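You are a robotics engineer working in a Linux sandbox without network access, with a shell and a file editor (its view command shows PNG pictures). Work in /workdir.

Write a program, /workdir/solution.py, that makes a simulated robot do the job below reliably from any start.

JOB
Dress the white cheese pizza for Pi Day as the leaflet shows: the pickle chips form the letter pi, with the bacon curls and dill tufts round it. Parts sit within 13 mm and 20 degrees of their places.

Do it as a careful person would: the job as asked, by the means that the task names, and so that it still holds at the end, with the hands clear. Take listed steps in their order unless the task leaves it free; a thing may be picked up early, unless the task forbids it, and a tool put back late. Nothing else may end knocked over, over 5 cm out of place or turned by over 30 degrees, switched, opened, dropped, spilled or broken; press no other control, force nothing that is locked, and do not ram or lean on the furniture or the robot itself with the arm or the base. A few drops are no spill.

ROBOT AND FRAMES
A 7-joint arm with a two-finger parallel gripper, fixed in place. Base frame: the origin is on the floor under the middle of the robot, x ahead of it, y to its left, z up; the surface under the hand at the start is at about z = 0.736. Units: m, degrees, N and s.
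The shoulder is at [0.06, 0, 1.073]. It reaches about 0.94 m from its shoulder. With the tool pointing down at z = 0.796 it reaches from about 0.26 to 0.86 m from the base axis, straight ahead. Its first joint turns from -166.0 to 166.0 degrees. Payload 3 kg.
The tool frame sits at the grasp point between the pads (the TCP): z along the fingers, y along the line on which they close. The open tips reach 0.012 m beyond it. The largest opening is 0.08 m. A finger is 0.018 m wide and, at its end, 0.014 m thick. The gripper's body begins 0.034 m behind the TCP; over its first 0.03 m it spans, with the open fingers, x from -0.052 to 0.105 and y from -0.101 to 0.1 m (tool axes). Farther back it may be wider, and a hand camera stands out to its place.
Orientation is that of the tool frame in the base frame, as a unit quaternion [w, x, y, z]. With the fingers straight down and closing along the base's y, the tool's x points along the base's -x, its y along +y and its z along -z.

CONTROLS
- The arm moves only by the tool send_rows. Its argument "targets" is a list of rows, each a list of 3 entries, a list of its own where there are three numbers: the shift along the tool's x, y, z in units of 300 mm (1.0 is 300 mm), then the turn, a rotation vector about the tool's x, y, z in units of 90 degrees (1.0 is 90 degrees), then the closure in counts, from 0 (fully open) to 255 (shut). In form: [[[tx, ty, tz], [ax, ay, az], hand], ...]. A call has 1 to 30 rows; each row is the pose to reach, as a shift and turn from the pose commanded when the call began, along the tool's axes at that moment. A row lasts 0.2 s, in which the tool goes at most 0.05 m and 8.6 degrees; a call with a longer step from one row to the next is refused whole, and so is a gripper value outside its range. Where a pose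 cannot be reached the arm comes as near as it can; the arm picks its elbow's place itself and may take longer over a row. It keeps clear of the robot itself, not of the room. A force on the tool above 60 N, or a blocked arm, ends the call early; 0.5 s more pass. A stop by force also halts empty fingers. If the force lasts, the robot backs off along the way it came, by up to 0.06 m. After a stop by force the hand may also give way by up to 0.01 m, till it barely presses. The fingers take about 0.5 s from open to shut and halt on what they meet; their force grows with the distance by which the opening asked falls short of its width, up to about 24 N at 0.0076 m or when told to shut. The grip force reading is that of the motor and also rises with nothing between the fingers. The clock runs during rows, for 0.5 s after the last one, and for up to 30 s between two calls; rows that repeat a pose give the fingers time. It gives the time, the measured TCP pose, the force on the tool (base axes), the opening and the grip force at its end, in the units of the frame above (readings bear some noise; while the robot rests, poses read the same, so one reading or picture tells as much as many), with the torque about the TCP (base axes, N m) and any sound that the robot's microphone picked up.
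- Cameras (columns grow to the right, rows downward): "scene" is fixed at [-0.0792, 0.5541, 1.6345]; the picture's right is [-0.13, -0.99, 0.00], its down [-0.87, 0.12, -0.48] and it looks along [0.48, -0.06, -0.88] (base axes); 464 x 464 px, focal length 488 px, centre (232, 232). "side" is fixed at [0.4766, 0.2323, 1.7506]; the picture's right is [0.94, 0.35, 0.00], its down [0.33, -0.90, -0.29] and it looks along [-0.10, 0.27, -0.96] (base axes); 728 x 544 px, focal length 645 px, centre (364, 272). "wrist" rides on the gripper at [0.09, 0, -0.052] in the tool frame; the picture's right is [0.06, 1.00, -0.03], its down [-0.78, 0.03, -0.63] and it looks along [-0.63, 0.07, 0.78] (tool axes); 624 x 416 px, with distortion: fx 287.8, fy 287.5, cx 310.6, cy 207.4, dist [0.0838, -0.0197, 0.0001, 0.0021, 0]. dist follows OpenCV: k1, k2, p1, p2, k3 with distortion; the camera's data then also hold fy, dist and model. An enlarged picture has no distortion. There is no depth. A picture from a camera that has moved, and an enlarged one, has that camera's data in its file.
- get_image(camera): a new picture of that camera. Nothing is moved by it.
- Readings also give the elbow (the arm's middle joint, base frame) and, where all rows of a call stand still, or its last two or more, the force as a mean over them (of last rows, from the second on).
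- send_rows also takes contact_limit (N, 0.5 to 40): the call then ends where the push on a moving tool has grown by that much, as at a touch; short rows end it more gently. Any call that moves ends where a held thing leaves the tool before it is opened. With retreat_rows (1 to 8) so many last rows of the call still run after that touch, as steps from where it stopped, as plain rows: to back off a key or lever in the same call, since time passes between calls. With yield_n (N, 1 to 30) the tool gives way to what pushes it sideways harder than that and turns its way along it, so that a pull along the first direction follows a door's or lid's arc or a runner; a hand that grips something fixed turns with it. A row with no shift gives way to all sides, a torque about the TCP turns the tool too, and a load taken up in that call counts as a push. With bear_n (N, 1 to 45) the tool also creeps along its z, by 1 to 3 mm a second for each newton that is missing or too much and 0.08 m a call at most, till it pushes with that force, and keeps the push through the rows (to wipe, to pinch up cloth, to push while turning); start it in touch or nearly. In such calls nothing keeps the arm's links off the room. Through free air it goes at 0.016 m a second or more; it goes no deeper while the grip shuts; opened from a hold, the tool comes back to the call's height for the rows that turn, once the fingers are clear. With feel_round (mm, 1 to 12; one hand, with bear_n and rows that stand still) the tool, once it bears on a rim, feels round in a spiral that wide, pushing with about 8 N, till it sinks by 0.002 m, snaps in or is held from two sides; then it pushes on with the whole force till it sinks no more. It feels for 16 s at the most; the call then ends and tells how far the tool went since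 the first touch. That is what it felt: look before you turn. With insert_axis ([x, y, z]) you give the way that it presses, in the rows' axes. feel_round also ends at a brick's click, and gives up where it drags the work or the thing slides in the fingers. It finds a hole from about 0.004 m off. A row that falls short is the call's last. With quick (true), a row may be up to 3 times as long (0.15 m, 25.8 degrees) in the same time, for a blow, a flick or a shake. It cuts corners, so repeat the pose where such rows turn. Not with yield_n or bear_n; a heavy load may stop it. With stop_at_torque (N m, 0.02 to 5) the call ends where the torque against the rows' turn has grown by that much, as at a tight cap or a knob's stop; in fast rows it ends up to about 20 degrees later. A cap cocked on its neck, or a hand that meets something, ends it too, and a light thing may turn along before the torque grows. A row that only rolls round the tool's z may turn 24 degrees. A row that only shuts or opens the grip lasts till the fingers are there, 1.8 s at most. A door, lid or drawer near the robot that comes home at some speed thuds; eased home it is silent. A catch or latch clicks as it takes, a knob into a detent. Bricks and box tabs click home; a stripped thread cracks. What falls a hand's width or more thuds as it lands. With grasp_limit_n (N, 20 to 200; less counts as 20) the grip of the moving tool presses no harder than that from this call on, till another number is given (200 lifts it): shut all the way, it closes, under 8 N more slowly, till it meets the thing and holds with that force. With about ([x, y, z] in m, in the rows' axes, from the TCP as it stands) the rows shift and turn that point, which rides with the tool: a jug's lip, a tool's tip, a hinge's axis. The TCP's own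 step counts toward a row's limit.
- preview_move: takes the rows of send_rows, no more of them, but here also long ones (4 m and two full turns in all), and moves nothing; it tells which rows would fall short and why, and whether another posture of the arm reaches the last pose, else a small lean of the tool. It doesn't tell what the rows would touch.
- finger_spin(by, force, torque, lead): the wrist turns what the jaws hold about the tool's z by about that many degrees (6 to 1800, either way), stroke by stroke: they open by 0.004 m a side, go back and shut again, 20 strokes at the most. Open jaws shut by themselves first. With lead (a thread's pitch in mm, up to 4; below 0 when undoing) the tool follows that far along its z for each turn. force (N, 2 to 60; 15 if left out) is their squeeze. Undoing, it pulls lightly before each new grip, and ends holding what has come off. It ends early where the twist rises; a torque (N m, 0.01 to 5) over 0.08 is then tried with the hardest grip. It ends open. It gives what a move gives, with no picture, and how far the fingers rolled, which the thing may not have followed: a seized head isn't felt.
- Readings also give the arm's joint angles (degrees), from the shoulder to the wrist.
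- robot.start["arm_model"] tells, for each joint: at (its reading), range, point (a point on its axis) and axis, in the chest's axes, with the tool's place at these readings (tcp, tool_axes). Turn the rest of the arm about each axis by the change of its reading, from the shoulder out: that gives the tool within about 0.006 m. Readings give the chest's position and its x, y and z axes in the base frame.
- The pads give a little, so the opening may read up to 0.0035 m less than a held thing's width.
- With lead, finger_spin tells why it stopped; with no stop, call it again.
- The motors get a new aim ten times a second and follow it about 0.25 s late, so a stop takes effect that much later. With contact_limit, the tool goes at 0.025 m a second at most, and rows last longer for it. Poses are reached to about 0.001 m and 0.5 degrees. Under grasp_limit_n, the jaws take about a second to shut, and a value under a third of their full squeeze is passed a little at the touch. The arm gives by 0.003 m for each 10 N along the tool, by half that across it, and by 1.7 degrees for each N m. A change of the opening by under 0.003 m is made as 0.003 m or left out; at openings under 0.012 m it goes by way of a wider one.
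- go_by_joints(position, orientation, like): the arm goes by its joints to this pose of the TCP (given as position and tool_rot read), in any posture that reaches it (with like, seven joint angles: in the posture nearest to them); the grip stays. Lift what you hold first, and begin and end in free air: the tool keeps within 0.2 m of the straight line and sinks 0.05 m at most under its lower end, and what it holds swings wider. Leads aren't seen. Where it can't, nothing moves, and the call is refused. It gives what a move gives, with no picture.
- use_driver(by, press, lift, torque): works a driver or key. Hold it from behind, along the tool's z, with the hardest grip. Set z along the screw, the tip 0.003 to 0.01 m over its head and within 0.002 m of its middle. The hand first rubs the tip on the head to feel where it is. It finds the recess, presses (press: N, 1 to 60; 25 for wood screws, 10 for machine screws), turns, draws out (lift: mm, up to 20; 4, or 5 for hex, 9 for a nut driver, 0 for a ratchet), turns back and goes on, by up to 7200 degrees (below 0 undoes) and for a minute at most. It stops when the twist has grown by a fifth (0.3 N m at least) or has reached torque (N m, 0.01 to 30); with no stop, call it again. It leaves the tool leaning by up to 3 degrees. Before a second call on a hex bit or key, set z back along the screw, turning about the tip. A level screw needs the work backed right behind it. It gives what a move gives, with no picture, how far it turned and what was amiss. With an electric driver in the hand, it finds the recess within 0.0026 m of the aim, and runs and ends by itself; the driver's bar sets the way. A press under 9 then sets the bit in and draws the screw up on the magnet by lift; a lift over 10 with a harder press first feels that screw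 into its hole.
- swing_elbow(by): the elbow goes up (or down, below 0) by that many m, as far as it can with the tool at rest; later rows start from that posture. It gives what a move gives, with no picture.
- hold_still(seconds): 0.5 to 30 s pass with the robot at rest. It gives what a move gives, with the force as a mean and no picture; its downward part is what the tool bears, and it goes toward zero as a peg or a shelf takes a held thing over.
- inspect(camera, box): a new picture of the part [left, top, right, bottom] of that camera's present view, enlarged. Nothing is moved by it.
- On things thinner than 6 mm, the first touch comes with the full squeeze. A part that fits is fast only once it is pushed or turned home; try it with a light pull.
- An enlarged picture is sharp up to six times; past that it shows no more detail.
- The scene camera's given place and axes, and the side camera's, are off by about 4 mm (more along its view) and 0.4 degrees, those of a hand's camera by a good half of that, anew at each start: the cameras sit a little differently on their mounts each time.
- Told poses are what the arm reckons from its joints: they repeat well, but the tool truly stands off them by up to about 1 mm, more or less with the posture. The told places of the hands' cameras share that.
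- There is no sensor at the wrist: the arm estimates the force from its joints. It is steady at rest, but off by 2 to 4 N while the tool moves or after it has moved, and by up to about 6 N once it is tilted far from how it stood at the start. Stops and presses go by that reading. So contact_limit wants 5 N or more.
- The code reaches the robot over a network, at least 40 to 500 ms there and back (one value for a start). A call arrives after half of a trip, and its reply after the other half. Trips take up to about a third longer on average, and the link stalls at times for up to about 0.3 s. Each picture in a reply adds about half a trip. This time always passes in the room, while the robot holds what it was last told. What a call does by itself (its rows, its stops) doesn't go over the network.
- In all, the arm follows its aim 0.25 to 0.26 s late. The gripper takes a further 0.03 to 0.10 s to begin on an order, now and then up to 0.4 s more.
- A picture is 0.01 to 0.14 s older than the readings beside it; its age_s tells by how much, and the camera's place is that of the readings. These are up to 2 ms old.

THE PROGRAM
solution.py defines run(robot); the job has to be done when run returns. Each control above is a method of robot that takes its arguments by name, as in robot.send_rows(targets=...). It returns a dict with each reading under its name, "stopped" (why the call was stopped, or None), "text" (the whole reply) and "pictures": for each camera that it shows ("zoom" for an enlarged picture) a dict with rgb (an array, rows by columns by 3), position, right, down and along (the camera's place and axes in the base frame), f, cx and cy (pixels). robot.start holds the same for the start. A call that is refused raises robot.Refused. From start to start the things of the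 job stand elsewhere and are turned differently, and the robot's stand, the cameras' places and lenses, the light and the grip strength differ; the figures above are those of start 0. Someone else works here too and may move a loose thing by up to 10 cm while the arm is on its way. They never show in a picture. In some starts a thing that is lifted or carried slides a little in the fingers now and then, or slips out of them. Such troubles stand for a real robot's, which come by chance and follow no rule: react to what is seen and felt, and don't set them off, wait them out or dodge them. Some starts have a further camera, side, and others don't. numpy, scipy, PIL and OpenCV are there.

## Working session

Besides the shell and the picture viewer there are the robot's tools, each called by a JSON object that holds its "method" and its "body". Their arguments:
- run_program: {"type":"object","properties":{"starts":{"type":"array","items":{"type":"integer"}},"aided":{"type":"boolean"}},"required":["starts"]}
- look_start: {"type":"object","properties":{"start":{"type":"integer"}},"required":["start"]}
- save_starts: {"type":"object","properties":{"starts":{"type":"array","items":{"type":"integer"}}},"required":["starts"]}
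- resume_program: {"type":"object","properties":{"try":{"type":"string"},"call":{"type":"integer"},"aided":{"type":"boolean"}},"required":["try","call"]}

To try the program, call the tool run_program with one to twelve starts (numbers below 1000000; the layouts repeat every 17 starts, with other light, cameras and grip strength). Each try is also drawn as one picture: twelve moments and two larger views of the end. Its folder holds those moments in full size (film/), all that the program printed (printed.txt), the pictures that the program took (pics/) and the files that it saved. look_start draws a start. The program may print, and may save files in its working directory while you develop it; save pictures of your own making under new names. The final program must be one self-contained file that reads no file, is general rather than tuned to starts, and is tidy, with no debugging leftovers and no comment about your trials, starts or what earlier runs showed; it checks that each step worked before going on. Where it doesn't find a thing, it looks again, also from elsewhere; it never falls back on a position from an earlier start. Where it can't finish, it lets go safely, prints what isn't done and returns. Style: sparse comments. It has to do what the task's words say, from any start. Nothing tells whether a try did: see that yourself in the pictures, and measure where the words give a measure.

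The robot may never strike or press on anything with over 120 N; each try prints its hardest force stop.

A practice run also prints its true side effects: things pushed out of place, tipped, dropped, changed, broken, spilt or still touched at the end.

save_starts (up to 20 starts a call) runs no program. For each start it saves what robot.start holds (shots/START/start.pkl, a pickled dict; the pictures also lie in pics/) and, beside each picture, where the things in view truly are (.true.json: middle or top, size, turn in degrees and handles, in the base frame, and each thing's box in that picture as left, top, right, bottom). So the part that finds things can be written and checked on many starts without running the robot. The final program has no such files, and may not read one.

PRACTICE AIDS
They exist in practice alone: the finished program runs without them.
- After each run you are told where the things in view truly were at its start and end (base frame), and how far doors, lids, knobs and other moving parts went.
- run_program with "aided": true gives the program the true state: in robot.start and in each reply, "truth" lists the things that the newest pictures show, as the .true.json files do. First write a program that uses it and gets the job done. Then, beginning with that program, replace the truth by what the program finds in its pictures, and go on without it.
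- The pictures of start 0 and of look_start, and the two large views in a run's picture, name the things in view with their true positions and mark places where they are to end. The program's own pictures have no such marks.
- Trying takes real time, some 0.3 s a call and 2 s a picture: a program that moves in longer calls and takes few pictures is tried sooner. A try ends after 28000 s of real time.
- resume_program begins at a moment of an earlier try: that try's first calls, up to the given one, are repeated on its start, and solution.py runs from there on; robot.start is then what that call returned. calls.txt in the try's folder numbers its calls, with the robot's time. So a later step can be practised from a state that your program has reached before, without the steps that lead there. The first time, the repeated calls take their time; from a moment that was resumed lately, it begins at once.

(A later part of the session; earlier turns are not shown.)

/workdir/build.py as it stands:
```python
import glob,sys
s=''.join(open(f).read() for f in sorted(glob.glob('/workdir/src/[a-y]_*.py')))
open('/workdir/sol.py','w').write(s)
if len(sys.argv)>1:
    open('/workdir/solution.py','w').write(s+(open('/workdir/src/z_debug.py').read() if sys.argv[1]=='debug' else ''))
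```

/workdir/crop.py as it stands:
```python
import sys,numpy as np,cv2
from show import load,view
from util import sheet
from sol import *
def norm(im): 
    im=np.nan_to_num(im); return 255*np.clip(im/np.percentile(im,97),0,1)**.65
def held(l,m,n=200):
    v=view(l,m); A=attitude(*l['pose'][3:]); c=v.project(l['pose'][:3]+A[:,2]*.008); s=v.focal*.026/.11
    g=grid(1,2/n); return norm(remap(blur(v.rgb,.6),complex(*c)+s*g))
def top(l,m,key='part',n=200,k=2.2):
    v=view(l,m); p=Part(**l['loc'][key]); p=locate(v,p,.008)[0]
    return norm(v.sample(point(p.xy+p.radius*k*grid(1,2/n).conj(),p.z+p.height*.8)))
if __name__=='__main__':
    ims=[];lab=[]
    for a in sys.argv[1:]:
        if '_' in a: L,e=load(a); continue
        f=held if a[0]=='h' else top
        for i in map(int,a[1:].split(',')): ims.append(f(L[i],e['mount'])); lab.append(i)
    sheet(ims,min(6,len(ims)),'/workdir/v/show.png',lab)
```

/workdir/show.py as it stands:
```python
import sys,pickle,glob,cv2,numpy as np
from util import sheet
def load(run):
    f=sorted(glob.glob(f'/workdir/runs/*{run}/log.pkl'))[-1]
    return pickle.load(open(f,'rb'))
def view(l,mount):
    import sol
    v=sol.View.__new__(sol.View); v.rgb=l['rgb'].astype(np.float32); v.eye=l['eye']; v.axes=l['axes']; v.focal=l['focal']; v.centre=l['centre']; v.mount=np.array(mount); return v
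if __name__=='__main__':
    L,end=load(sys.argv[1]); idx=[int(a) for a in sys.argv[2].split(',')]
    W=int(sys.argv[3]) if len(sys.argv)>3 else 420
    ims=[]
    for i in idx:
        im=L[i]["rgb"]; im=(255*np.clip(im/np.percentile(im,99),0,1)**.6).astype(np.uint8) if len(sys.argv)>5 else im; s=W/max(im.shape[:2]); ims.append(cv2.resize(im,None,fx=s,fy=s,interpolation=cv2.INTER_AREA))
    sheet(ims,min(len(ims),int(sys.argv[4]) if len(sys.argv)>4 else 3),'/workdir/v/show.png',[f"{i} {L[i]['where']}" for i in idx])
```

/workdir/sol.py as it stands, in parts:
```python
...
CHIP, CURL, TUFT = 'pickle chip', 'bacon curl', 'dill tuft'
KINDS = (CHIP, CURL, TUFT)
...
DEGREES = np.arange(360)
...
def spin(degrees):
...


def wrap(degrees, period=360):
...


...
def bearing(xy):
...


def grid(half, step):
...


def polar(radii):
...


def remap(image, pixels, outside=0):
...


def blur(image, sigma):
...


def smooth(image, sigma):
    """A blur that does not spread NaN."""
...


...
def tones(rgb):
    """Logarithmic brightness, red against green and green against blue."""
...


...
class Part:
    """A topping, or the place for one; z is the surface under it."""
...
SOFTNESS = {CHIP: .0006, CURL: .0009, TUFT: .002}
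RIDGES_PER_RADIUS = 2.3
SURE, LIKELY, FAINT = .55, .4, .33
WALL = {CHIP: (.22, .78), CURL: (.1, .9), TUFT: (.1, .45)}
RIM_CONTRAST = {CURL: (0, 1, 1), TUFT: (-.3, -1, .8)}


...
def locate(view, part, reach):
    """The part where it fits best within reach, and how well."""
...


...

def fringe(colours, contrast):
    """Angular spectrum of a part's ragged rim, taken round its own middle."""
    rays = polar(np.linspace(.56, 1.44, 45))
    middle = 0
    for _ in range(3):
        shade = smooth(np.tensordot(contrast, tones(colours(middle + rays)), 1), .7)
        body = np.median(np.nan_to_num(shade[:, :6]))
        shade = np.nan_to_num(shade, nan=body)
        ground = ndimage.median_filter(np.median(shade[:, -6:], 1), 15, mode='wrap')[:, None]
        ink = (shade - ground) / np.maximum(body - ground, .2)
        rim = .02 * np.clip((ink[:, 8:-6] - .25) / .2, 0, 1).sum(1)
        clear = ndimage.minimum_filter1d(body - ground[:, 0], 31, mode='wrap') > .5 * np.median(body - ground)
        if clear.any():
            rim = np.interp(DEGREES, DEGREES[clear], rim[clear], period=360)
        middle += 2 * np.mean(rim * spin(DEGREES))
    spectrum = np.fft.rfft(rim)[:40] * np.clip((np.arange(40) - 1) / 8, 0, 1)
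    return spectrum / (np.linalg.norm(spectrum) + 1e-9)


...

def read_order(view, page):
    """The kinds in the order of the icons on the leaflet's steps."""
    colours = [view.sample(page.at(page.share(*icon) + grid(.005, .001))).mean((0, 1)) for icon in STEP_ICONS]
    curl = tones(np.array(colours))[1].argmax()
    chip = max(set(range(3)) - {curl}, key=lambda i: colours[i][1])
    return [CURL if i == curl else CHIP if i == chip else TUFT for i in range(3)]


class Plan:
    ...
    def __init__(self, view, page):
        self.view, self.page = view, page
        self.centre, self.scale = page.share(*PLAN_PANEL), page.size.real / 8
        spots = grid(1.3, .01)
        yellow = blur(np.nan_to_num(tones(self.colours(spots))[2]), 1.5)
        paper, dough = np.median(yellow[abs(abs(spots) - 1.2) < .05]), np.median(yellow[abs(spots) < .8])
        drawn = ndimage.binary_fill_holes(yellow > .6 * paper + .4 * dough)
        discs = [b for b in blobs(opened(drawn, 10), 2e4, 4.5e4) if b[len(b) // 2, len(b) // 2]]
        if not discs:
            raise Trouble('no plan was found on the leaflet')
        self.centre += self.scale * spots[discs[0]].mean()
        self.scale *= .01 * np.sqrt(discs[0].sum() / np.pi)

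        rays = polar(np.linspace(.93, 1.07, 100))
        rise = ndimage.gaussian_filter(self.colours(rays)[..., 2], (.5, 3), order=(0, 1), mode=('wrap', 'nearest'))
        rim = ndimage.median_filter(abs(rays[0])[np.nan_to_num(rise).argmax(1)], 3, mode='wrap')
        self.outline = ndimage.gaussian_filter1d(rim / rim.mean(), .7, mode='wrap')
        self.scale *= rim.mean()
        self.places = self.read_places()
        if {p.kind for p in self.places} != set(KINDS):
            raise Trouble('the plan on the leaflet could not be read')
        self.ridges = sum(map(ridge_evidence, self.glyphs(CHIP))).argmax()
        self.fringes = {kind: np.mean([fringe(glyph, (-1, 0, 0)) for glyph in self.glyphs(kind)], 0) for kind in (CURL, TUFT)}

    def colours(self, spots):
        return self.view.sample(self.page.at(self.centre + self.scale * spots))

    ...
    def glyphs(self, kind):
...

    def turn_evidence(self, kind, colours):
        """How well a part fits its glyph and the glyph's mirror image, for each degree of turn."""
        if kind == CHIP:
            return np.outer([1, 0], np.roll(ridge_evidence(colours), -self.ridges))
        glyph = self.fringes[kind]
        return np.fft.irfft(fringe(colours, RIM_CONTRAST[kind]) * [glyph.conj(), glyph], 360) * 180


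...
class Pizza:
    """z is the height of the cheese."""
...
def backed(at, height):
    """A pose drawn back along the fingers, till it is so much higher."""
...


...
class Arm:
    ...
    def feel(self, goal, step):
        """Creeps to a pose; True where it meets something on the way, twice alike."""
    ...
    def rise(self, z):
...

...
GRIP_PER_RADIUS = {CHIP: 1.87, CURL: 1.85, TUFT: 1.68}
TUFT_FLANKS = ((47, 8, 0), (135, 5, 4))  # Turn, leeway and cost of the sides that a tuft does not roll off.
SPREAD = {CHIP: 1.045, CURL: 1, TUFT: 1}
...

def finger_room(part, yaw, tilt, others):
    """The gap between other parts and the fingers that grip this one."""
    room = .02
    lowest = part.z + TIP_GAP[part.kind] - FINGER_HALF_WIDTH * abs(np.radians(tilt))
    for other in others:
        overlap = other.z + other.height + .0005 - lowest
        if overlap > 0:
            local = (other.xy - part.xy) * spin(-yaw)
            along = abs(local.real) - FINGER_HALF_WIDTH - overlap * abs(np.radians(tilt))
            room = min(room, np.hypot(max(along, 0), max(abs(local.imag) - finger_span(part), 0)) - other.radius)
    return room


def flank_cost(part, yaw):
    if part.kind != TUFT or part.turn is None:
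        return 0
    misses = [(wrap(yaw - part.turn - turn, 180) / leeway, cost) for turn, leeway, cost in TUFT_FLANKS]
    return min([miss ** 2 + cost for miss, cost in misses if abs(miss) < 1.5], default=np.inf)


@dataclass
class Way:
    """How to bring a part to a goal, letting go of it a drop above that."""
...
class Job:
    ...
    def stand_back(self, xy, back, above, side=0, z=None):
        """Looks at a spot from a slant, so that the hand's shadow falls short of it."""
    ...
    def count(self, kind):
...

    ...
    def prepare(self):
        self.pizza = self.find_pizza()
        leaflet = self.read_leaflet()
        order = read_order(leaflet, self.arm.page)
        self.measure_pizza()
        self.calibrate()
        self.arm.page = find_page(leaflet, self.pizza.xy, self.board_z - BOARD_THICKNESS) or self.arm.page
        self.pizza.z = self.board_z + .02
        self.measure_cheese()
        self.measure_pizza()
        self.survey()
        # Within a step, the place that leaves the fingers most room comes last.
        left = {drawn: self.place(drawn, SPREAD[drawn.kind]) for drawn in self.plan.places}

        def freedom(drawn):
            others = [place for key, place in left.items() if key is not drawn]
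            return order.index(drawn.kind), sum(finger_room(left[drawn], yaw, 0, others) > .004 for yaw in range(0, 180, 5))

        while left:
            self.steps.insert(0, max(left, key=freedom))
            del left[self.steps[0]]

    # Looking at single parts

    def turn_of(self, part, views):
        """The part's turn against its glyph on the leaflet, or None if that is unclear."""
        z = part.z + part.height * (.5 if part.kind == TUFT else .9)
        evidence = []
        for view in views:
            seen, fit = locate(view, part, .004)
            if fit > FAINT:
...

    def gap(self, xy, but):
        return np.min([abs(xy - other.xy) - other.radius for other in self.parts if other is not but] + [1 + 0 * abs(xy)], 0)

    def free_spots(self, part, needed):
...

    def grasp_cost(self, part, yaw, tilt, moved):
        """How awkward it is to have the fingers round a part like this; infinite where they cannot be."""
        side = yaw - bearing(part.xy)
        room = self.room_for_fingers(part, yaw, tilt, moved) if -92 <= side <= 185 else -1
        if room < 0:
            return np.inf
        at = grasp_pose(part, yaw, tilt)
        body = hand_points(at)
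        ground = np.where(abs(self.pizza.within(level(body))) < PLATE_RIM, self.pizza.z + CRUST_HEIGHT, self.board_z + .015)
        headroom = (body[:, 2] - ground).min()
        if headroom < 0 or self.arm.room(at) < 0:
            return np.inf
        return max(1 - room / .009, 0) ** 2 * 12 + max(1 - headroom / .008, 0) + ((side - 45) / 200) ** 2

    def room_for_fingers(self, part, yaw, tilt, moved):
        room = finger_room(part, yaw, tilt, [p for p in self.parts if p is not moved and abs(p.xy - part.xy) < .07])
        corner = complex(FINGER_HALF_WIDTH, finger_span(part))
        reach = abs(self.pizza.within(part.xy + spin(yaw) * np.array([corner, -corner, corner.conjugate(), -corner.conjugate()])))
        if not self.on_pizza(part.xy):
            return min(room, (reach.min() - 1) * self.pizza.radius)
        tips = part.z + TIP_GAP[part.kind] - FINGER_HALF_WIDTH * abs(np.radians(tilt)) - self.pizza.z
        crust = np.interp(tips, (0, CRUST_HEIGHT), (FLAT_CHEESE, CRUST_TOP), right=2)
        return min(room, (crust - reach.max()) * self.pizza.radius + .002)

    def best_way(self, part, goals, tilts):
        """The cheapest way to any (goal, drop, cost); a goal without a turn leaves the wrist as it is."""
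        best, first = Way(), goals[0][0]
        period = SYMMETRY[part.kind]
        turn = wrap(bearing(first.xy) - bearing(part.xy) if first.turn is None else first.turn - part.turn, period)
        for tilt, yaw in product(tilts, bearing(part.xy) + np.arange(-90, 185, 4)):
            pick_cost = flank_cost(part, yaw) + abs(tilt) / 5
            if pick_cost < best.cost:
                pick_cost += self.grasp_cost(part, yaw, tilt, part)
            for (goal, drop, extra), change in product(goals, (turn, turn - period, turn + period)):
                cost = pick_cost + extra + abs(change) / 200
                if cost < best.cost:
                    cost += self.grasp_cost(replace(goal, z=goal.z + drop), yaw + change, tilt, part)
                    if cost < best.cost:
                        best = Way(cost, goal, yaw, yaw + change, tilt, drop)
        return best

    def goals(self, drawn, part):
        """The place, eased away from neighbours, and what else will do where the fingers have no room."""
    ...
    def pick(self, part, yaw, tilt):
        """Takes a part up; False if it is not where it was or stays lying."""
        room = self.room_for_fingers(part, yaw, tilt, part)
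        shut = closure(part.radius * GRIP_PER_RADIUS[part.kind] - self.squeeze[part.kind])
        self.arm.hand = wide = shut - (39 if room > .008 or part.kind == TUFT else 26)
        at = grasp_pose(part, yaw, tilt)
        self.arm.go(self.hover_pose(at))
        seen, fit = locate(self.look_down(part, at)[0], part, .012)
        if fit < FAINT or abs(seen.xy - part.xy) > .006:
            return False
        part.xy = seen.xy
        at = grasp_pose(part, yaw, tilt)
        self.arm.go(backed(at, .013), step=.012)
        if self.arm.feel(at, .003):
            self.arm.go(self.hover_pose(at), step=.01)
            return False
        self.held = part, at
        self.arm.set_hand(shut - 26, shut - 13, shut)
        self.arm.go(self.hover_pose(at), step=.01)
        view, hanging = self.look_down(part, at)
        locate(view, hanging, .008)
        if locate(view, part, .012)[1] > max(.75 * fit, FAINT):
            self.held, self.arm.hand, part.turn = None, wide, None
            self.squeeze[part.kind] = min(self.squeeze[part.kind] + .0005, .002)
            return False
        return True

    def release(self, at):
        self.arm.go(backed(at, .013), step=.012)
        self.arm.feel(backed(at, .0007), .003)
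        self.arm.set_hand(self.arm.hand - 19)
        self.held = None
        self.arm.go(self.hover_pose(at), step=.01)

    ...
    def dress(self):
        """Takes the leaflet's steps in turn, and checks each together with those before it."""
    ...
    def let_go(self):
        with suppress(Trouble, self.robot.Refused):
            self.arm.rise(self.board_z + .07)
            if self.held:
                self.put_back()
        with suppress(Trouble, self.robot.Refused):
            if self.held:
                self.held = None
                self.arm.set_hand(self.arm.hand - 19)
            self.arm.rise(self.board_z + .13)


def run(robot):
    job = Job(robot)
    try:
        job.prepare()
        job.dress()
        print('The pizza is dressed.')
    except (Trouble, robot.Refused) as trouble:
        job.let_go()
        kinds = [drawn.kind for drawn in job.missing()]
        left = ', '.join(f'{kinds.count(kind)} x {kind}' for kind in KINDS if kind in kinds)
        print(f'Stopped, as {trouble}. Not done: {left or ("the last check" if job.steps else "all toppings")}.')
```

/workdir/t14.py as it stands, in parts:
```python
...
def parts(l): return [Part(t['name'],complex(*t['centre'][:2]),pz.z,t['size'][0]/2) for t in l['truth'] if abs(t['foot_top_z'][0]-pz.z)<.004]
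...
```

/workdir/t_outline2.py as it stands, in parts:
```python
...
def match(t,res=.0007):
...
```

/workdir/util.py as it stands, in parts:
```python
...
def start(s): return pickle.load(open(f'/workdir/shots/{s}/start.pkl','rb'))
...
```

```bash
cd /workdir && cat > ed.py <<'EOF'
def sub(path, old, new):
    s=open(path).read(); assert s.count(old)==1,(path,old[:60],s.count(old)); open(path,'w').write(s.replace(old,new))
def between(path, a, b, new):
    s=open(path).read(); i=s.index(a); j=s.index(b,i) if b else len(s); open(path,'w').write(s[:i]+new+s[j:])
CORE,LEAF,PARTS,PLAN,PIZZA,A,G,Z=['/workdir/src/'+n+'.py' for n in 'a_core b_leaf c_parts d_plan e_pizza f_arm g_job z_debug'.split()]
EOF
python - <<'EOF'
from ed import *
sub(PARTS,"RIM_CONTRAST = {CURL: (0, 1, 1), TUFT: (-.3, -1, .8)}\n","")
sub(PARTS,"RIDGES_PER_RADIUS = 2.3\n","RIDGES_PER_RADIUS, COILS_PER_RADIUS = 2.3, 4.15\n")
sub(PARTS,"def fringe(",'''def coil_evidence(colours):
    """For each degree, how well a curl's spiral ends there."""
    spots = grid(.9, .02)
    red = np.log(colours(grid(1.2, .02))[..., 0] + 4)
    detail = np.nan_to_num(smooth(red, 1) - smooth(red, 6))
    spiral = spin(360 * COILS_PER_RADIUS * (1.02 - abs(spots))) * np.sign(-spots) * (abs(abs(spots) - .57) < .25)
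    fits = fftconvolve(detail / (blur(abs(detail), 6) + .01), spiral, 'valid') / abs(spiral).sum()
    best = abs(fits).argmax()
    middle, fit = grid(.3, .02).flat[best], fits.flat[best]
    _, red, yellow = tones(colours(middle + polar(np.linspace(.88, 1.06, 12))).mean(1))
    fall = -ndimage.gaussian_filter1d(np.nan_to_num(red + .5 * yellow), 2, order=1, mode='wrap')
    fall *= np.maximum((np.sign(fit) * spin(-DEGREES)).real, 0) ** 6
    return fall * abs(fit) / (fall.max() + 1e-9)


def fringe(''')
between(PLAN,"        self.fringes = {kind","\n    def colours","""        rims = {kind: np.mean([fringe(glyph, (-1, 0, 0)) for glyph in self.glyphs(kind)], 0) for kind in (CURL, TUFT)}
        self.notch = np.fft.irfft(1j * rims[CURL], 360).argmin() - NOTCH_PAST_END
        self.fringe = rims[TUFT]
""")
sub(PLAN,"\n\n\ndef read_order","\nNOTCH_PAST_END = 7\n\n\ndef read_order")
between(PLAN,"        glyph = self.fringes[kind]",None,"""        if kind == CURL:
            return np.roll([coil_evidence(colours), coil_evidence(lambda spots: colours(spots.conj()))], -self.notch, 1)
        return np.fft.irfft(fringe(colours, (-.3, -1, .8)) * [self.fringe.conj(), self.fringe], 360) * 180
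""")
between(G,"def flank_cost","    misses = [",'''def flank_cost(part, yaw):
    """Chips hang level when taken along or across their ridges; tufts roll out of the grip on all but a few flanks."""
    if part.kind == CURL or part.turn is None:
        return 0
    if part.kind == CHIP:
        return 2.5 * spin(2 * (yaw - part.turn)).imag ** 2
''')
sub(G,"  # Turn, leeway and cost of the sides that a tuft does not roll off.","")
between(G,"        # Within a step, the place","    # Looking at single parts",'''        self.steps = self.sequence(order)

    def sequence(self, order):
        """The places by the leaflet's steps; within a step, the one that the fingers get at best comes last."""
        left, steps = {drawn: self.place(drawn, SPREAD[drawn.kind]) for drawn in self.plan.places}, []

        def cost(drawn):
            place, others = left[drawn], [left[other] for other in left if other is not drawn]
            yaws = bearing(place.xy) + np.arange(-90, 185, 5)
            return min(flank_cost(place, yaw) + self.grasp_cost(place, yaw, 0, others) for yaw in yaws)

        for kind in reversed(order):
            for _ in range(self.count(kind)):
                steps.insert(0, min((drawn for drawn in left if drawn.kind == kind), key=cost))
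                del left[steps[0]]
        return steps

''')
s=open(G).read()
s=s.replace("def grasp_cost(self, part, yaw, tilt, moved)","def grasp_cost(self, part, yaw, tilt, others)").replace("self.room_for_fingers(part, yaw, tilt, moved)","self.room_for_fingers(part, yaw, tilt, others)").replace("def room_for_fingers(self, part, yaw, tilt, moved)","def room_for_fingers(self, part, yaw, tilt, others)")
s=s.replace("finger_room(part, yaw, tilt, [p for p in self.parts if p is not moved and abs(p.xy - part.xy) < .07])","finger_room(part, yaw, tilt, others)")
s=s.replace("        if overlap > 0:","        if overlap > 0 and abs(other.xy - part.xy) < .06:")
s=s.replace("self.grasp_cost(part, yaw, tilt, part)","self.grasp_cost(part, yaw, tilt, others)").replace("yaw + change, tilt, part)","yaw + change, tilt, others)").replace("best, first = Way(), goals[0][0]","best, first, others = Way(), goals[0][0], self.others(part)")
s=s.replace("self.room_for_fingers(part, yaw, tilt, part)","self.room_for_fingers(part, yaw, tilt, self.others(part))")
s=s.replace('''    def gap(self, xy, but):
        return np.min([abs(xy - other.xy) - other.radius for other in self.parts if other is not but] + [1 + 0 * abs(xy)], 0)
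''','''    def others(self, part):
        return [other for other in self.parts if other is not part]

    def gap(self, xy, but):
        return np.min([abs(xy - other.xy) - other.radius for other in self.others(but)] + [1 + 0 * abs(xy)], 0)
''')
s=s.replace("self.arm.feel(backed(at, .0007), .003)","self.arm.feel(backed(at, .0015), .003)")
s=s.replace('''        job.dress()
''','''        job.dress()
        job.let_go()
''').replace("self.arm.rise(self.board_z + .13)\n","self.arm.rise(self.board_z + .09)\n            if job.pizza:\n                self.stand_back(self.pizza.xy, .24, .3)\n".replace('job.','self.'))
open(G,'w').write(s)
EOF
python build.py debug && python - <<'EOF'
import pickle,numpy as np
from sol import *
from show import load,view
def col(im): return lambda g: remap(im,(g+2+2j)/.02,np.nan)
S=pickle.load(open('tops.pkl','rb'))
o=[]
for k in S:
    if k[0]==CURL:
        for im,ref,y in S[k]:
            e=coil_evidence(col(im)); a=e.argmax(); o.append((wrap(a-y-108),e.max(),e.max()/e[abs(wrap(DEGREES-a))>15].max()))
print(np.percentile(o,[0,5,50,100],axis=0).round(2))
for r in ('032_start33','032_start19'):
    L,e=load(r); print([(('H' if l['held'] else 'e')+f"{locate(view(l,e['mount']),Part(**l['loc'].get('hanging',l['loc']['part'])),.008)[1]:.2f}") for l in L if l['where']=='carry' and 'hanging' in l['loc']])
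EOF
```

```text
[[ -2.     0.46   1.14]
 [ -1.     0.58   2.94]
 [  0.     0.71  11.39]
 [  4.     0.75 146.03]]
['e0.22', 'e0.20', 'e0.05', 'e0.36', 'e0.09', 'e0.27', 'e0.23', 'e0.23', 'e0.22', 'e0.35', 'e0.36', 'e0.27', 'e0.31', 'e0.29', 'e0.16', 'e0.33', 'e0.22', 'e0.45', 'e0.08']
['e0.12', 'e0.08', 'e0.01', 'e0.12', 'e0.19', 'e0.24', 'e0.29', 'e0.27', 'e0.15', 'e0.22', 'e0.26', 'e0.15', 'e0.09', 'e0.34', 'e0.36', 'e0.31', 'e0.50', 'e0.33', 'e0.29']
```

```bash
cd /workdir && sed -i '/^        locate(view, hanging, .008)$/d' src/g_job.py && python build.py debug && python - <<'EOF'
import pickle,numpy as np,time,util
from sol import *
from show import load
PL=pickle.load(open('plans.pkl','rb'))
class R: start=util.start(17)
L,e=load('032_start19')
j=Job(R); j.pizza=Pizza(**e['pizza']); j.plan=PL[19]; j.board_z=e['board_z']
t=time.time(); st=j.sequence(list(KINDS)); print(time.time()-t)
for d in st:
    p=j.place(d,SPREAD[d.kind]); print(d.kind[-4:],np.round(d.xy,2),round(min(flank_cost(p,y)+j.grasp_cost(p,y,0,j.parts) for y in range(-45,230,4)),1),end=' | '); j.parts.append(p)
EOF
```

```text
0.3117358684539795
chip (-0.54+0.13j) 0.2 | chip (-0.41+0.29j) 2.9 | chip (0.4-0.4j) 2.5 | chip (0.21-0.33j) 0.5 | chip (0.41+0.29j) 0.2 | chip (0.2+0.29j) 0.2 | chip (-0.21+0.29j) 0.2 | chip (-0+0.29j) 0.2 | chip (-0.2-0.13j) 0.0 | chip (-0.25-0.32j) 0.1 | chip (-0.19+0.08j) 0.1 | chip (0.18+0.08j) 0.0 | chip (0.18-0.13j) 0.0 | curl (0.55-0.15j) 1.1 | curl (-0.48-0.25j) 0.1 | curl 0.56j 0.0 | tuft (-0.29+0.52j) 15.2 | tuft (0.29+0.52j) 12.6 | tuft (-0.01-0.56j) 0.9 | 
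```

{"method": "run_program", "body": {"starts": [34,35,37,38,39,40], "aided": true}}

```text
start 34: the program ran to its end; ended at 857 s after 620 calls; force stops 0; side effects: none; picture: runs/033_start34/film.png
truly, at the start (base frame, m): pickle chip middle [0.251, 0.586, 0.749], turned -31.0 degrees; pickle chip middle [0.205, 0.617, 0.749], turned -79.0 degrees; pickle chip middle [0.162, 0.648, 0.749], turned 161.0 degrees; pickle chip middle [0.123, 0.68, 0.749], turned -132.0 degrees; pickle chip middle [0.283, 0.631, 0.749], turned 107.0 degrees; pickle chip middle [0.24, 0.66, 0.749], turned -39.0 degrees; pickle chip middle [0.196, 0.691, 0.749], turned -17.0 degrees; pickle chip middle [0.153, 0.726, 0.749], turned 167.0 degrees; pickle chip middle [0.315, 0.674, 0.749], turned -135.0 degrees; pickle chip middle [0.273, 0.705, 0.749], turned 150.0 degrees; pickle chip middle [0.228, 0.734, 0.749], turned -35.0 degrees; pickle chip middle [0.185, 0.767, 0.749], turned -100.0 degrees; pickle chip middle [0.347, 0.715, 0.749], turned -163.0 degrees; bacon curl middle [0.656, 0.318, 0.751], turned -23.0 degrees; bacon curl middle [0.644, 0.358, 0.751], turned 22.0 degrees; bacon curl middle [0.692, 0.418, 0.751], turned 179.0 degrees
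truly, at the end (base frame, m): pickle chip middle [0.434, 0.597, 0.769], turned -36.0 degrees; pickle chip middle [0.467, 0.601, 0.769], turned -34.0 degrees; pickle chip middle [0.501, 0.448, 0.769], turned 143.0 degrees; pickle chip middle [0.453, 0.536, 0.769], turned 144.0 degrees; pickle chip middle [0.483, 0.475, 0.769], turned 145.0 degrees; pickle chip middle [0.429, 0.516, 0.769], turned -36.0 degrees; pickle chip middle [0.513, 0.566, 0.769], turned -33.0 degrees; pickle chip middle [0.475, 0.56, 0.769], turned 146.0 degrees; pickle chip middle [0.491, 0.585, 0.769], turned -35.0 degrees; pickle chip middle [0.564, 0.529, 0.769], turned 144.0 degrees; pickle chip middle [0.539, 0.549, 0.769], turned -35.0 degrees; pickle chip middle [0.5, 0.501, 0.769], turned 144.0 degrees; pickle chip middle [0.518, 0.526, 0.769], turned 143.0 degrees; bacon curl middle [0.543, 0.47, 0.771], turned -36.0 degrees; bacon curl middle [0.412, 0.545, 0.771], turned -37.0 degrees; bacon curl middle [0.537, 0.595, 0.771], turned -39.0 degrees
The pizza is dressed.

start 35: the program ran to its end; ended at 2372 s after 1297 calls; force stops 0; side effects: pi bacon broken; picture: runs/033_start35/film.png
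truly, at the start (base frame, m): pickle chip middle [0.249, 0.598, 0.759], turned -31.0 degrees; pickle chip middle [0.204, 0.628, 0.759], turned -78.0 degrees; pickle chip middle [0.161, 0.659, 0.759], turned 161.0 degrees; pickle chip middle [0.122, 0.691, 0.759], turned -132.0 degrees; pickle chip middle [0.281, 0.643, 0.759], turned 107.0 degrees; pickle chip middle [0.238, 0.671, 0.759], turned -39.0 degrees; pickle chip middle [0.194, 0.702, 0.759], turned -16.0 degrees; pickle chip middle [0.152, 0.737, 0.759], turned 167.0 degrees; pickle chip middle [0.313, 0.685, 0.759], turned -135.0 degrees; pickle chip middle [0.271, 0.716, 0.759], turned 150.0 degrees; pickle chip middle [0.226, 0.745, 0.759], turned -35.0 degrees; pickle chip middle [0.183, 0.778, 0.759], turned -99.0 degrees; pickle chip middle [0.344, 0.726, 0.759], turned -163.0 degrees; bacon curl middle [0.595, 0.25, 0.762], turned -27.0 degrees; bacon curl middle [0.635, 0.25, 0.762], turned -61.0 degrees; bacon curl middle [0.705, 0.317, 0.762], turned 167.0 degrees
truly, at the end (base frame, m): pickle chip middle [0.491, 0.588, 0.779], turned -100.0 degrees; pickle chip middle [0.513, 0.561, 0.779], turned -90.0 degrees; pickle chip middle [0.399, 0.455, 0.779], turned 86.0 degrees; pickle chip middle [0.421, 0.55, 0.779], turned -96.0 degrees; pickle chip middle [0.412, 0.481, 0.779], turned 85.0 degrees; pickle chip middle [0.45, 0.539, 0.779], turned -89.0 degrees; pickle chip middle [0.509, 0.534, 0.779], turned -97.0 degrees; pickle chip middle [0.479, 0.535, 0.779], turned -95.0 degrees; pickle chip middle [0.506, 0.503, 0.779], turned -95.0 degrees; pickle chip middle [0.505, 0.473, 0.779], turned 87.0 degrees; pickle chip middle [0.473, 0.48, 0.779], turned -96.0 degrees; pickle chip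 middle [0.5, 0.444, 0.779], turned -94.0 degrees; pickle chip middle [0.443, 0.483, 0.779], turned -94.0 degrees; bacon curl middle [0.434, 0.431, 0.781], turned -95.0 degrees; bacon curl middle [0.545, 0.499, 0.781], turned 75.0 degrees; bacon curl middle [0.436, 0.578, 0.781], turned -96.0 degrees
Stopped, as some parts could not be put right. Not done: 1 x dill tuft.

start 37: the program ran to its end; ended at 1383 s after 725 calls; force stops 0; side effects: none; picture: runs/033_start37/film.png
truly, at the start (base frame, m): pickle chip middle [0.294, 0.597, 0.757], turned -37.0 degrees; pickle chip middle [0.246, 0.637, 0.757], turned -84.0 degrees; pickle chip middle [0.202, 0.677, 0.757], turned 155.0 degrees; pickle chip middle [0.161, 0.718, 0.757], turned -138.0 degrees; pickle chip middle [0.335, 0.644, 0.757], turned 101.0 degrees; pickle chip middle [0.29, 0.682, 0.757], turned -45.0 degrees; pickle chip middle [0.244, 0.722, 0.757], turned -22.0 degrees; pickle chip middle [0.201, 0.766, 0.757], turned 161.0 degrees; pickle chip middle [0.377, 0.688, 0.757], turned -141.0 degrees; pickle chip middle [0.333, 0.728, 0.757], turned 144.0 degrees; pickle chip middle [0.286, 0.766, 0.757], turned -41.0 degrees; pickle chip middle [0.241, 0.808, 0.757], turned -105.0 degrees; pickle chip middle [0.417, 0.731, 0.757], turned -169.0 degrees; bacon curl middle [0.704, 0.275, 0.76], turned -156.0 degrees; bacon curl middle [0.734, 0.302, 0.76], turned 3.0 degrees; bacon curl middle [0.764, 0.367, 0.76], turned -90.0 degrees
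truly, at the end (base frame, m): pickle chip middle [0.469, 0.515, 0.778], turned -27.0 degrees; pickle chip middle [0.501, 0.527, 0.778], turned -27.0 degrees; pickle chip middle [0.555, 0.382, 0.778], turned 152.0 degrees; pickle chip middle [0.497, 0.459, 0.778], turned 153.0 degrees; pickle chip middle [0.534, 0.403, 0.778], turned 153.0 degrees; pickle chip middle [0.475, 0.437, 0.778], turned -28.0 degrees; pickle chip middle [0.605, 0.471, 0.778], turned -28.0 degrees; pickle chip middle [0.525, 0.512, 0.778], turned 154.0 degrees; pickle chip middle [0.578, 0.485, 0.778], turned 153.0 degrees; pickle chip middle [0.55, 0.499, 0.778], turned 153.0 degrees; pickle chip middle [0.512, 0.485, 0.778], turned -27.0 degrees; pickle chip middle [0.546, 0.432, 0.778], turned 153.0 degrees; pickle chip middle [0.56, 0.459, 0.778], turned 153.0 degrees; bacon curl middle [0.59, 0.409, 0.78], turned -29.0 degrees; bacon curl middle [0.455, 0.461, 0.78], turned -28.0 degrees; bacon curl middle [0.569, 0.532, 0.78], turned -28.0 degrees
The pizza is dressed.

start 38: the program ran to its end; ended at 776 s after 464 calls; force stops 0; side effects: none; picture: runs/033_start38/film.png
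truly, at the start (base frame, m): pickle chip middle [0.368, 0.586, 0.756], turned -38.0 degrees; pickle chip middle [0.32, 0.627, 0.756], turned -86.0 degrees; pickle chip middle [0.276, 0.67, 0.756], turned 154.0 degrees; pickle chip middle [0.235, 0.712, 0.756], turned -139.0 degrees; pickle chip middle [0.41, 0.632, 0.756], turned 99.0 degrees; pickle chip middle [0.366, 0.672, 0.756], turned -46.0 degrees; pickle chip middle [0.32, 0.714, 0.756], turned -24.0 degrees; pickle chip middle [0.277, 0.76, 0.756], turned 159.0 degrees; pickle chip middle [0.454, 0.676, 0.756], turned -142.0 degrees; pickle chip middle [0.41, 0.718, 0.756], turned 143.0 degrees; pickle chip middle [0.363, 0.758, 0.756], turned -43.0 degrees; pickle chip middle [0.319, 0.802, 0.756], turned -107.0 degrees; pickle chip middle [0.496, 0.719, 0.756], turned -170.0 degrees; bacon curl middle [0.681, 0.189, 0.757], turned 140.0 degrees; bacon curl middle [0.73, 0.224, 0.757], turned -115.0 degrees; bacon curl middle [0.766, 0.304, 0.757], turned -115.0 degrees
truly, at the end (base frame, m): pickle chip middle [0.6, 0.489, 0.775], turned -97.0 degrees; pickle chip middle [0.619, 0.462, 0.775], turned -97.0 degrees; pickle chip middle [0.504, 0.365, 0.775], turned 82.0 degrees; pickle chip middle [0.556, 0.446, 0.775], turned -97.0 degrees; pickle chip middle [0.518, 0.392, 0.775], turned 82.0 degrees; pickle chip middle [0.528, 0.456, 0.775], turned -96.0 degrees; pickle chip middle [0.614, 0.435, 0.775], turned -98.0 degrees; pickle chip middle [0.607, 0.404, 0.775], turned 82.0 degrees; pickle chip middle [0.584, 0.439, 0.775], turned -97.0 degrees; pickle chip middle [0.604, 0.376, 0.775], turned 84.0 degrees; pickle chip middle [0.572, 0.385, 0.775], turned -97.0 degrees; pickle chip middle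 [0.6, 0.348, 0.775], turned -97.0 degrees; pickle chip middle [0.546, 0.39, 0.775], turned -95.0 degrees; bacon curl middle [0.537, 0.343, 0.777], turned -101.0 degrees; bacon curl middle [0.644, 0.401, 0.777], turned -100.0 degrees; bacon curl middle [0.546, 0.484, 0.777], turned -98.0 degrees
The pizza is dressed.

start 39: the program ran to its end; ended at 665 s after 453 calls; force stops 0; side effects: none; picture: runs/033_start39/film.png
truly, at the start (base frame, m): pickle chip middle [0.27, 0.586, 0.745], turned -28.0 degrees; pickle chip middle [0.215, 0.619, 0.745], turned -75.0 degrees; pickle chip middle [0.164, 0.652, 0.745], turned 164.0 degrees; pickle chip middle [0.116, 0.687, 0.745], turned -129.0 degrees; pickle chip middle [0.304, 0.64, 0.745], turned 110.0 degrees; pickle chip middle [0.252, 0.671, 0.745], turned -36.0 degrees; pickle chip middle [0.199, 0.704, 0.745], turned -13.0 degrees; pickle chip middle [0.148, 0.742, 0.745], turned 170.0 degrees; pickle chip middle [0.339, 0.692, 0.745], turned -131.0 degrees; pickle chip middle [0.288, 0.725, 0.745], turned 153.0 degrees; pickle chip middle [0.234, 0.756, 0.745], turned -32.0 degrees; pickle chip middle [0.182, 0.792, 0.745], turned -96.0 degrees; pickle chip middle [0.373, 0.742, 0.745], turned -160.0 degrees; bacon curl middle [0.665, 0.337, 0.747], turned -137.0 degrees; bacon curl middle [0.716, 0.375, 0.747], turned 151.0 degrees; bacon curl middle [0.785, 0.418, 0.747], turned -129.0 degrees
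truly, at the end (base frame, m): pickle chip middle [0.544, 0.464, 0.765], turned -14.0 degrees; pickle chip middle [0.423, 0.585, 0.765], turned -15.0 degrees; pickle chip middle [0.449, 0.606, 0.765], turned 167.0 degrees; pickle chip middle [0.573, 0.568, 0.765], turned 166.0 degrees; pickle chip middle [0.518, 0.483, 0.765], turned 164.0 degrees; pickle chip middle [0.544, 0.578, 0.765], turned -16.0 degrees; pickle chip middle [0.513, 0.587, 0.765], turned -14.0 degrees; pickle chip middle [0.465, 0.532, 0.765], turned 167.0 degrees; pickle chip middle [0.481, 0.596, 0.765], turned 166.0 degrees; pickle chip middle [0.45, 0.505, 0.765], turned 166.0 degrees; pickle chip middle [0.475, 0.563, 0.765], turned -15.0 degrees; pickle chip middle [0.525, 0.514, 0.765], turned 163.0 degrees; pickle chip middle [0.531, 0.548, 0.765], turned 165.0 degrees; bacon curl middle [0.574, 0.5, 0.767], turned -17.0 degrees; bacon curl middle [0.419, 0.527, 0.767], turned -16.0 degrees; bacon curl middle [0.522, 0.626, 0.767], turned -15.0 degrees
The pizza is dressed.

start 40: the program ran to its end; ended at 1431 s after 884 calls; force stops 0; side effects: pi bacon broken; picture: runs/033_start40/film.png
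truly, at the start (base frame, m): pickle chip middle [0.291, 0.514, 0.762], turned -56.0 degrees; pickle chip middle [0.261, 0.563, 0.762], turned -104.0 degrees; pickle chip middle [0.235, 0.612, 0.762], turned 136.0 degrees; pickle chip middle [0.212, 0.659, 0.762], turned -157.0 degrees; pickle chip middle [0.34, 0.542, 0.762], turned 81.0 degrees; pickle chip middle [0.313, 0.589, 0.762], turned -64.0 degrees; pickle chip middle [0.285, 0.637, 0.762], turned -42.0 degrees; pickle chip middle [0.261, 0.689, 0.762], turned 141.0 degrees; pickle chip middle [0.39, 0.568, 0.762], turned -160.0 degrees; pickle chip middle [0.364, 0.616, 0.762], turned 125.0 degrees; pickle chip middle [0.335, 0.664, 0.762], turned -61.0 degrees; pickle chip middle [0.309, 0.714, 0.762], turned -125.0 degrees; pickle chip middle [0.438, 0.593, 0.762], turned 172.0 degrees; bacon curl middle [0.606, 0.148, 0.765], turned -11.0 degrees; bacon curl middle [0.67, 0.201, 0.765], turned -141.0 degrees; bacon curl middle [0.687, 0.253, 0.765], turned -69.0 degrees
truly, at the end (base frame, m): pickle chip middle [0.574, 0.33, 0.784], turned -51.0 degrees; pickle chip middle [0.542, 0.505, 0.784], turned -50.0 degrees; pickle chip middle [0.56, 0.361, 0.784], turned 132.0 degrees; pickle chip middle [0.618, 0.451, 0.784], turned 130.0 degrees; pickle chip middle [0.578, 0.505, 0.784], turned 130.0 degrees; pickle chip middle [0.597, 0.478, 0.784], turned -51.0 degrees; pickle chip middle [0.545, 0.435, 0.784], turned -50.0 degrees; pickle chip middle [0.66, 0.4, 0.784], turned 129.0 degrees; pickle chip middle [0.638, 0.426, 0.784], turned 130.0 degrees; pickle chip middle [0.572, 0.453, 0.784], turned 130.0 degrees; pickle chip middle [0.61, 0.408, 0.784], turned -51.0 degrees; pickle chip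 middle [0.585, 0.385, 0.784], turned 130.0 degrees; pickle chip middle [0.514, 0.42, 0.784], turned 130.0 degrees; bacon curl middle [0.608, 0.149, 0.765], turned -5.0 degrees; bacon curl middle [0.618, 0.34, 0.787], turned -50.0 degrees; bacon curl middle [0.505, 0.455, 0.787], turned -51.0 degrees
Stopped, as some parts could not be put right. Not done: 1 x bacon curl, 3 x dill tuft.
```

```bash
cd /workdir && python tr.py 033_start40 | wc -l; python tr.py 033_start40 | grep -n "" | awk -F: '$1>14' | cut -c1-150 | head -32; python tr.py 033_start40 | grep -o " f[0-9.]*" | tr -d '\n'
```

```text
93
15:C chip .439,.593 t171 > .515,.420 c0.3 y83>41 @345s V69:.75/1 f1.3 V70:.08/12 h.68/1
16:C chip .262,.688 t141 > .660,.399 c0.1 y140>128 @368s V73:.74/1 f0.5 V74:.09/8 h.66/3
17:C chip .336,.663 t119 > .611,.406 c0.3 y29>39 @393s V77:.71/1 f1.2 V78:.07/9 h.58/1
18:C chip .309,.714 t54 > .585,.385 c0.6 y145>40 @417s V81:.78/1 f3.1 V82:.07/9 h.62/2
19:review  @443s measure_pizza V86 <pizza 0.5820,0.4220 z0.7794 R0.1571 t309.0> survey parts [13, 3, 3] unknown 6 boards 2
20:examine  <curl .608,.148 tNone> @464s V93:.86/0
21:C curl .608,.147 t348 > .617,.340 c1.2 y5>-34 @467s V94:.86/1 #270set_hand:LEFT V95:.71/1 PICK-NO CARRY-NO
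22:review  @482s measure_pizza V97 <pizza 0.5818,0.4221 z0.7794 R0.1571 t309.0> survey parts [13, 3, 3] unknown 6 boards 2
23:examine  <curl .609,.148 tNone> @504s V104:.68/2 V105:.66/1 V106:.67/2
24:C curl .609,.148 t262 > .617,.340 c1.1 y101>148 @514s V107:.74/2 #297set_hand:LEFT V108:.57/3 PICK-NO CARRY-NO
25:review  @528s measure_pizza V110 <pizza 0.5821,0.4221 z0.7794 R0.1571 t309.0> survey parts [13, 2, 3] unknown 5 boards 2
26:examine  <curl .671,.200 tNone> @560s V123:.86/0
27:C curl .671,.199 t219 > .618,.340 c1.2 y56>146 @563s V124:.85/1 f11.4 V125:.07/12 #334feel:TOUCH #336feel:TOUCH h.80/0
28:examine  <curl .689,.252 tNone> @592s V128:.84/1
29:C curl .688,.252 t290 > .505,.455 c0.1 y88>107 @594s V129:.75/1 f11.7 V130:.05/10 h.74/1
30:review  @617s measure_pizza V134 <pizza 0.5818,0.4221 z0.7794 R0.1571 t309.0> survey parts [13, 2, 3] unknown 3 boards 2
31:examine  <curl .621,.338 t309> @648s h.84/1
32:examine  <curl .507,.454 t309> @652s h.83/1
33:review  @655s measure_pizza V150 <pizza 0.5821,0.4218 z0.7794 R0.1571 t309.0> survey parts [13, 2, 3] unknown 3 boards 2
34:examine  <curl .621,.338 t310> @687s h.84/1
35:examine  <curl .507,.454 t308> @691s h.83/1
36:review  @693s measure_pizza V166 <pizza 0.5821,0.4221 z0.7794 R0.1571 t309.0> survey parts [13, 2, 3] unknown 3 boards 2
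37:examine  <curl .621,.339 t309> @726s h.84/1
38:examine  <curl .507,.454 t308> @729s h.83/1
39:review  @732s measure_pizza V182 <pizza 0.5821,0.4218 z0.7794 R0.1571 t309.0> survey parts [13, 2, 3] unknown 3 boards 2
40:examine  <curl .621,.339 t309> @764s h.84/1
41:examine  <curl .507,.454 t308> @768s h.83/1
42:review  @770s measure_pizza V198 <pizza 0.5821,0.4221 z0.7794 R0.1571 t309.0> survey parts [13, 2, 3] unknown 3 boards 2
43:examine  <curl .621,.339 t309> @802s h.84/1
44:examine  <curl .507,.454 t308> @806s h.83/1
45:review  @809s measure_pizza V214 <pizza 0.5821,0.4218 z0.7794 R0.1571 t309.0> survey parts [13, 2, 3] unknown 3 boards 2
46:examine  <curl .621,.338 t309> @843s h.84/0
 f f1.9 f3.6 f1.8 f1.2 f2.8 f1.1 f0.7 f2.3 f1.3 f0.5 f1.2 f3.1 f11.4 f11.7
```

```bash
cd /workdir && cat > grips.py <<'EOF'
import sys,glob,re,numpy as np
from show import load
for r in sys.argv[2:]:
  for f in sorted(glob.glob(f'/workdir/runs/{r}*/trace.txt')):
    out=[];cur=None;R=None
    for l in open(f):
        m=re.search(r'measure_pizza.* R([\d.]+)',l); R=float(m[1]) if m else R
        m=re.match(r'> carry\s+<(\w+) \S+ \S+ t(\S+)> .* y(-?\d+)>',l)
        if m: cur=(m[1],'?' if m[2]=='None' else (int(m[3])-int(m[2]))%180)
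        m=re.match(r'\s+#\d+ set_hand w(\S+)/(\S+) f(\S+)',l)
        if m and cur:
            if cur[0]==sys.argv[1]: out.append(f"d{cur[1]}:{float(m[1])-float(m[2]):.1f}/{m[3]}"+'L'*('left the' in l)); a=m[2]
            cur=None
    print(f.split('/')[-2][4:],R,a if out else '',*out[:14])
EOF
python grips.py curl 017 032 033; python grips.py tuft 032 033; grep -n "#270\|#297" runs/033_start40/trace.txt | cut -c1-300; python crop.py 033_start40 t93,94,95,104,107,108; python - <<'EOF'
from show import load
import glob
for f in sorted(glob.glob('runs/03[23]*/log.pkl')):
    L,e=load(f.split('/')[1]); t=e['truth0']
    print(f[5:16],[ (x['size'],x['yaw']) for x in t if x['name']=='bacon curl'][0],[round(p['radius'],4) for p in e['places']][13::3],[x['size'] for x in t][0],round(e['places'][0]['radius'],4))
EOF
```

```text
start33 0.1486 
start19 0.1456 20.1 d168:0.8/5.1 d68:0.8/6.6 d149:1.2/5.9 d?:1.2/6.0 d151:0.8/9.1 d147:0.8/9.3
start33 0.1491 20.7 d162:1.4/4.6 d115:1.4/6.1 d153:1.6/6.0
start34 0.1444 19.8 d150:1.4/7.7 d167:1.1/6.4 d66:1.1/7.0
start35 0.1433 17.9 d15:0.8/5.1 d110:0.0/0.0L d76:1.4/0.0 d77:1.0/0.1 d77:1.6/0.0 d75:-0.8/15.3L d177:2.2/16.0
start37 0.1422 19.8 d20:1.4/2.8 d167:1.3/3.3 d72:1.4/3.1
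start38 0.1377 19.1 d13:1.1/4.1 d70:0.7/7.0 d177:1.1/6.6
start39 0.1522 21.0 d154:1.2/6.6 d5:0.7/10.7 d129:1.0/6.3 d117:1.2/6.9
start40 0.1571 20.7 d17:0.0/53.6L d19:-4.6/31.0L d17:1.6/11.4 d158:1.7/11.7
start19 0.1456 
start33 0.1491 20.7 d44:0.9/3.5 d45:1.0/4.1 d53:1.1/4.4
start34 0.1444 20.1 d48:1.1/7.0 d41:0.6/5.0 d?:-0.1/0.5 d42:0.8/7.6 d46:0.8/6.3 d46:1.1/7.0 d49:1.1/7.2 d47:0.8/6.0 d47:0.8/6.4
start35 0.1433 20.1 d46:0.4/5.9 d46:0.4/3.4 d46:0.4/6.7 d46:0.4/5.3 d46:0.4/3.6 d46:0.4/5.1 d46:-1.5/3.5 d51:0.4/3.9 d50:0.4/2.9
start37 0.1422 18.8 d48:1.1/2.7 d?:0.3/0.1 d46:1.9/6.2 d46:2.1/6.6 d46:1.7/5.6 d46:1.9/6.4 d46:-0.6/19.1 d52:2.1/6.0 d41:1.9/6.0 d47:2.1/6.2
start38 0.1377 19.1 d45:1.1/6.1 d48:1.1/6.2 d54:1.1/4.0
start39 0.1522 21.0 d46:1.0/7.1 d43:1.0/7.1 d43:1.0/12.5 d49:1.0/13.6
start40 0.1571 
154:    #270 set_hand w21.6/21.6 f53.6 F[ 0.  0. -1.] q[ 46  38 -29 119  36  31 -14] ODD ['stopped in row 7: the held thing left the tool; the commanded pose is now the measured one']
170:    #297 set_hand w16.7/21.3 f31.0 F[0. 1. 1.] q[ 31  34 -14 121  18  26 -99] ODD ['stopped in row 7: the held thing left the tool; the commanded pose is now the measured one']
032_start19 ([0.023, 0.023, 0.013], -110.0) [np.float64(0.0108), np.float64(0.012)] [0.027, 0.027, 0.009] 0.0134
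032_start33 ([0.023, 0.023, 0.014], 3.0) [np.float64(0.0112), np.float64(0.0124)] [0.027, 0.027, 0.009] 0.0138
033_start34 ([0.023, 0.023, 0.013], -23.0) [np.float64(0.0108), np.float64(0.012)] [0.027, 0.027, 0.009] 0.0133
033_start35 ([0.022, 0.022, 0.013], -27.0) [np.float64(0.0108), np.float64(0.012)] [0.026, 0.026, 0.009] 0.0133
033_start37 ([0.022, 0.022, 0.013], -156.0) [np.float64(0.0107), np.float64(0.0118)] [0.026, 0.026, 0.009] 0.0132
033_start38 ([0.022, 0.022, 0.013], 140.0) [np.float64(0.0103), np.float64(0.0114)] [0.025, 0.025, 0.008] 0.0127
033_start39 ([0.024, 0.024, 0.014], -137.0) [np.float64(0.0113), np.float64(0.0126)] [0.028, 0.028, 0.009] 0.014
033_start40 ([0.025, 0.025, 0.014], -11.0) [np.float64(0.0118), np.float64(0.013)] [0.029, 0.029, 0.01] 0.0145
```

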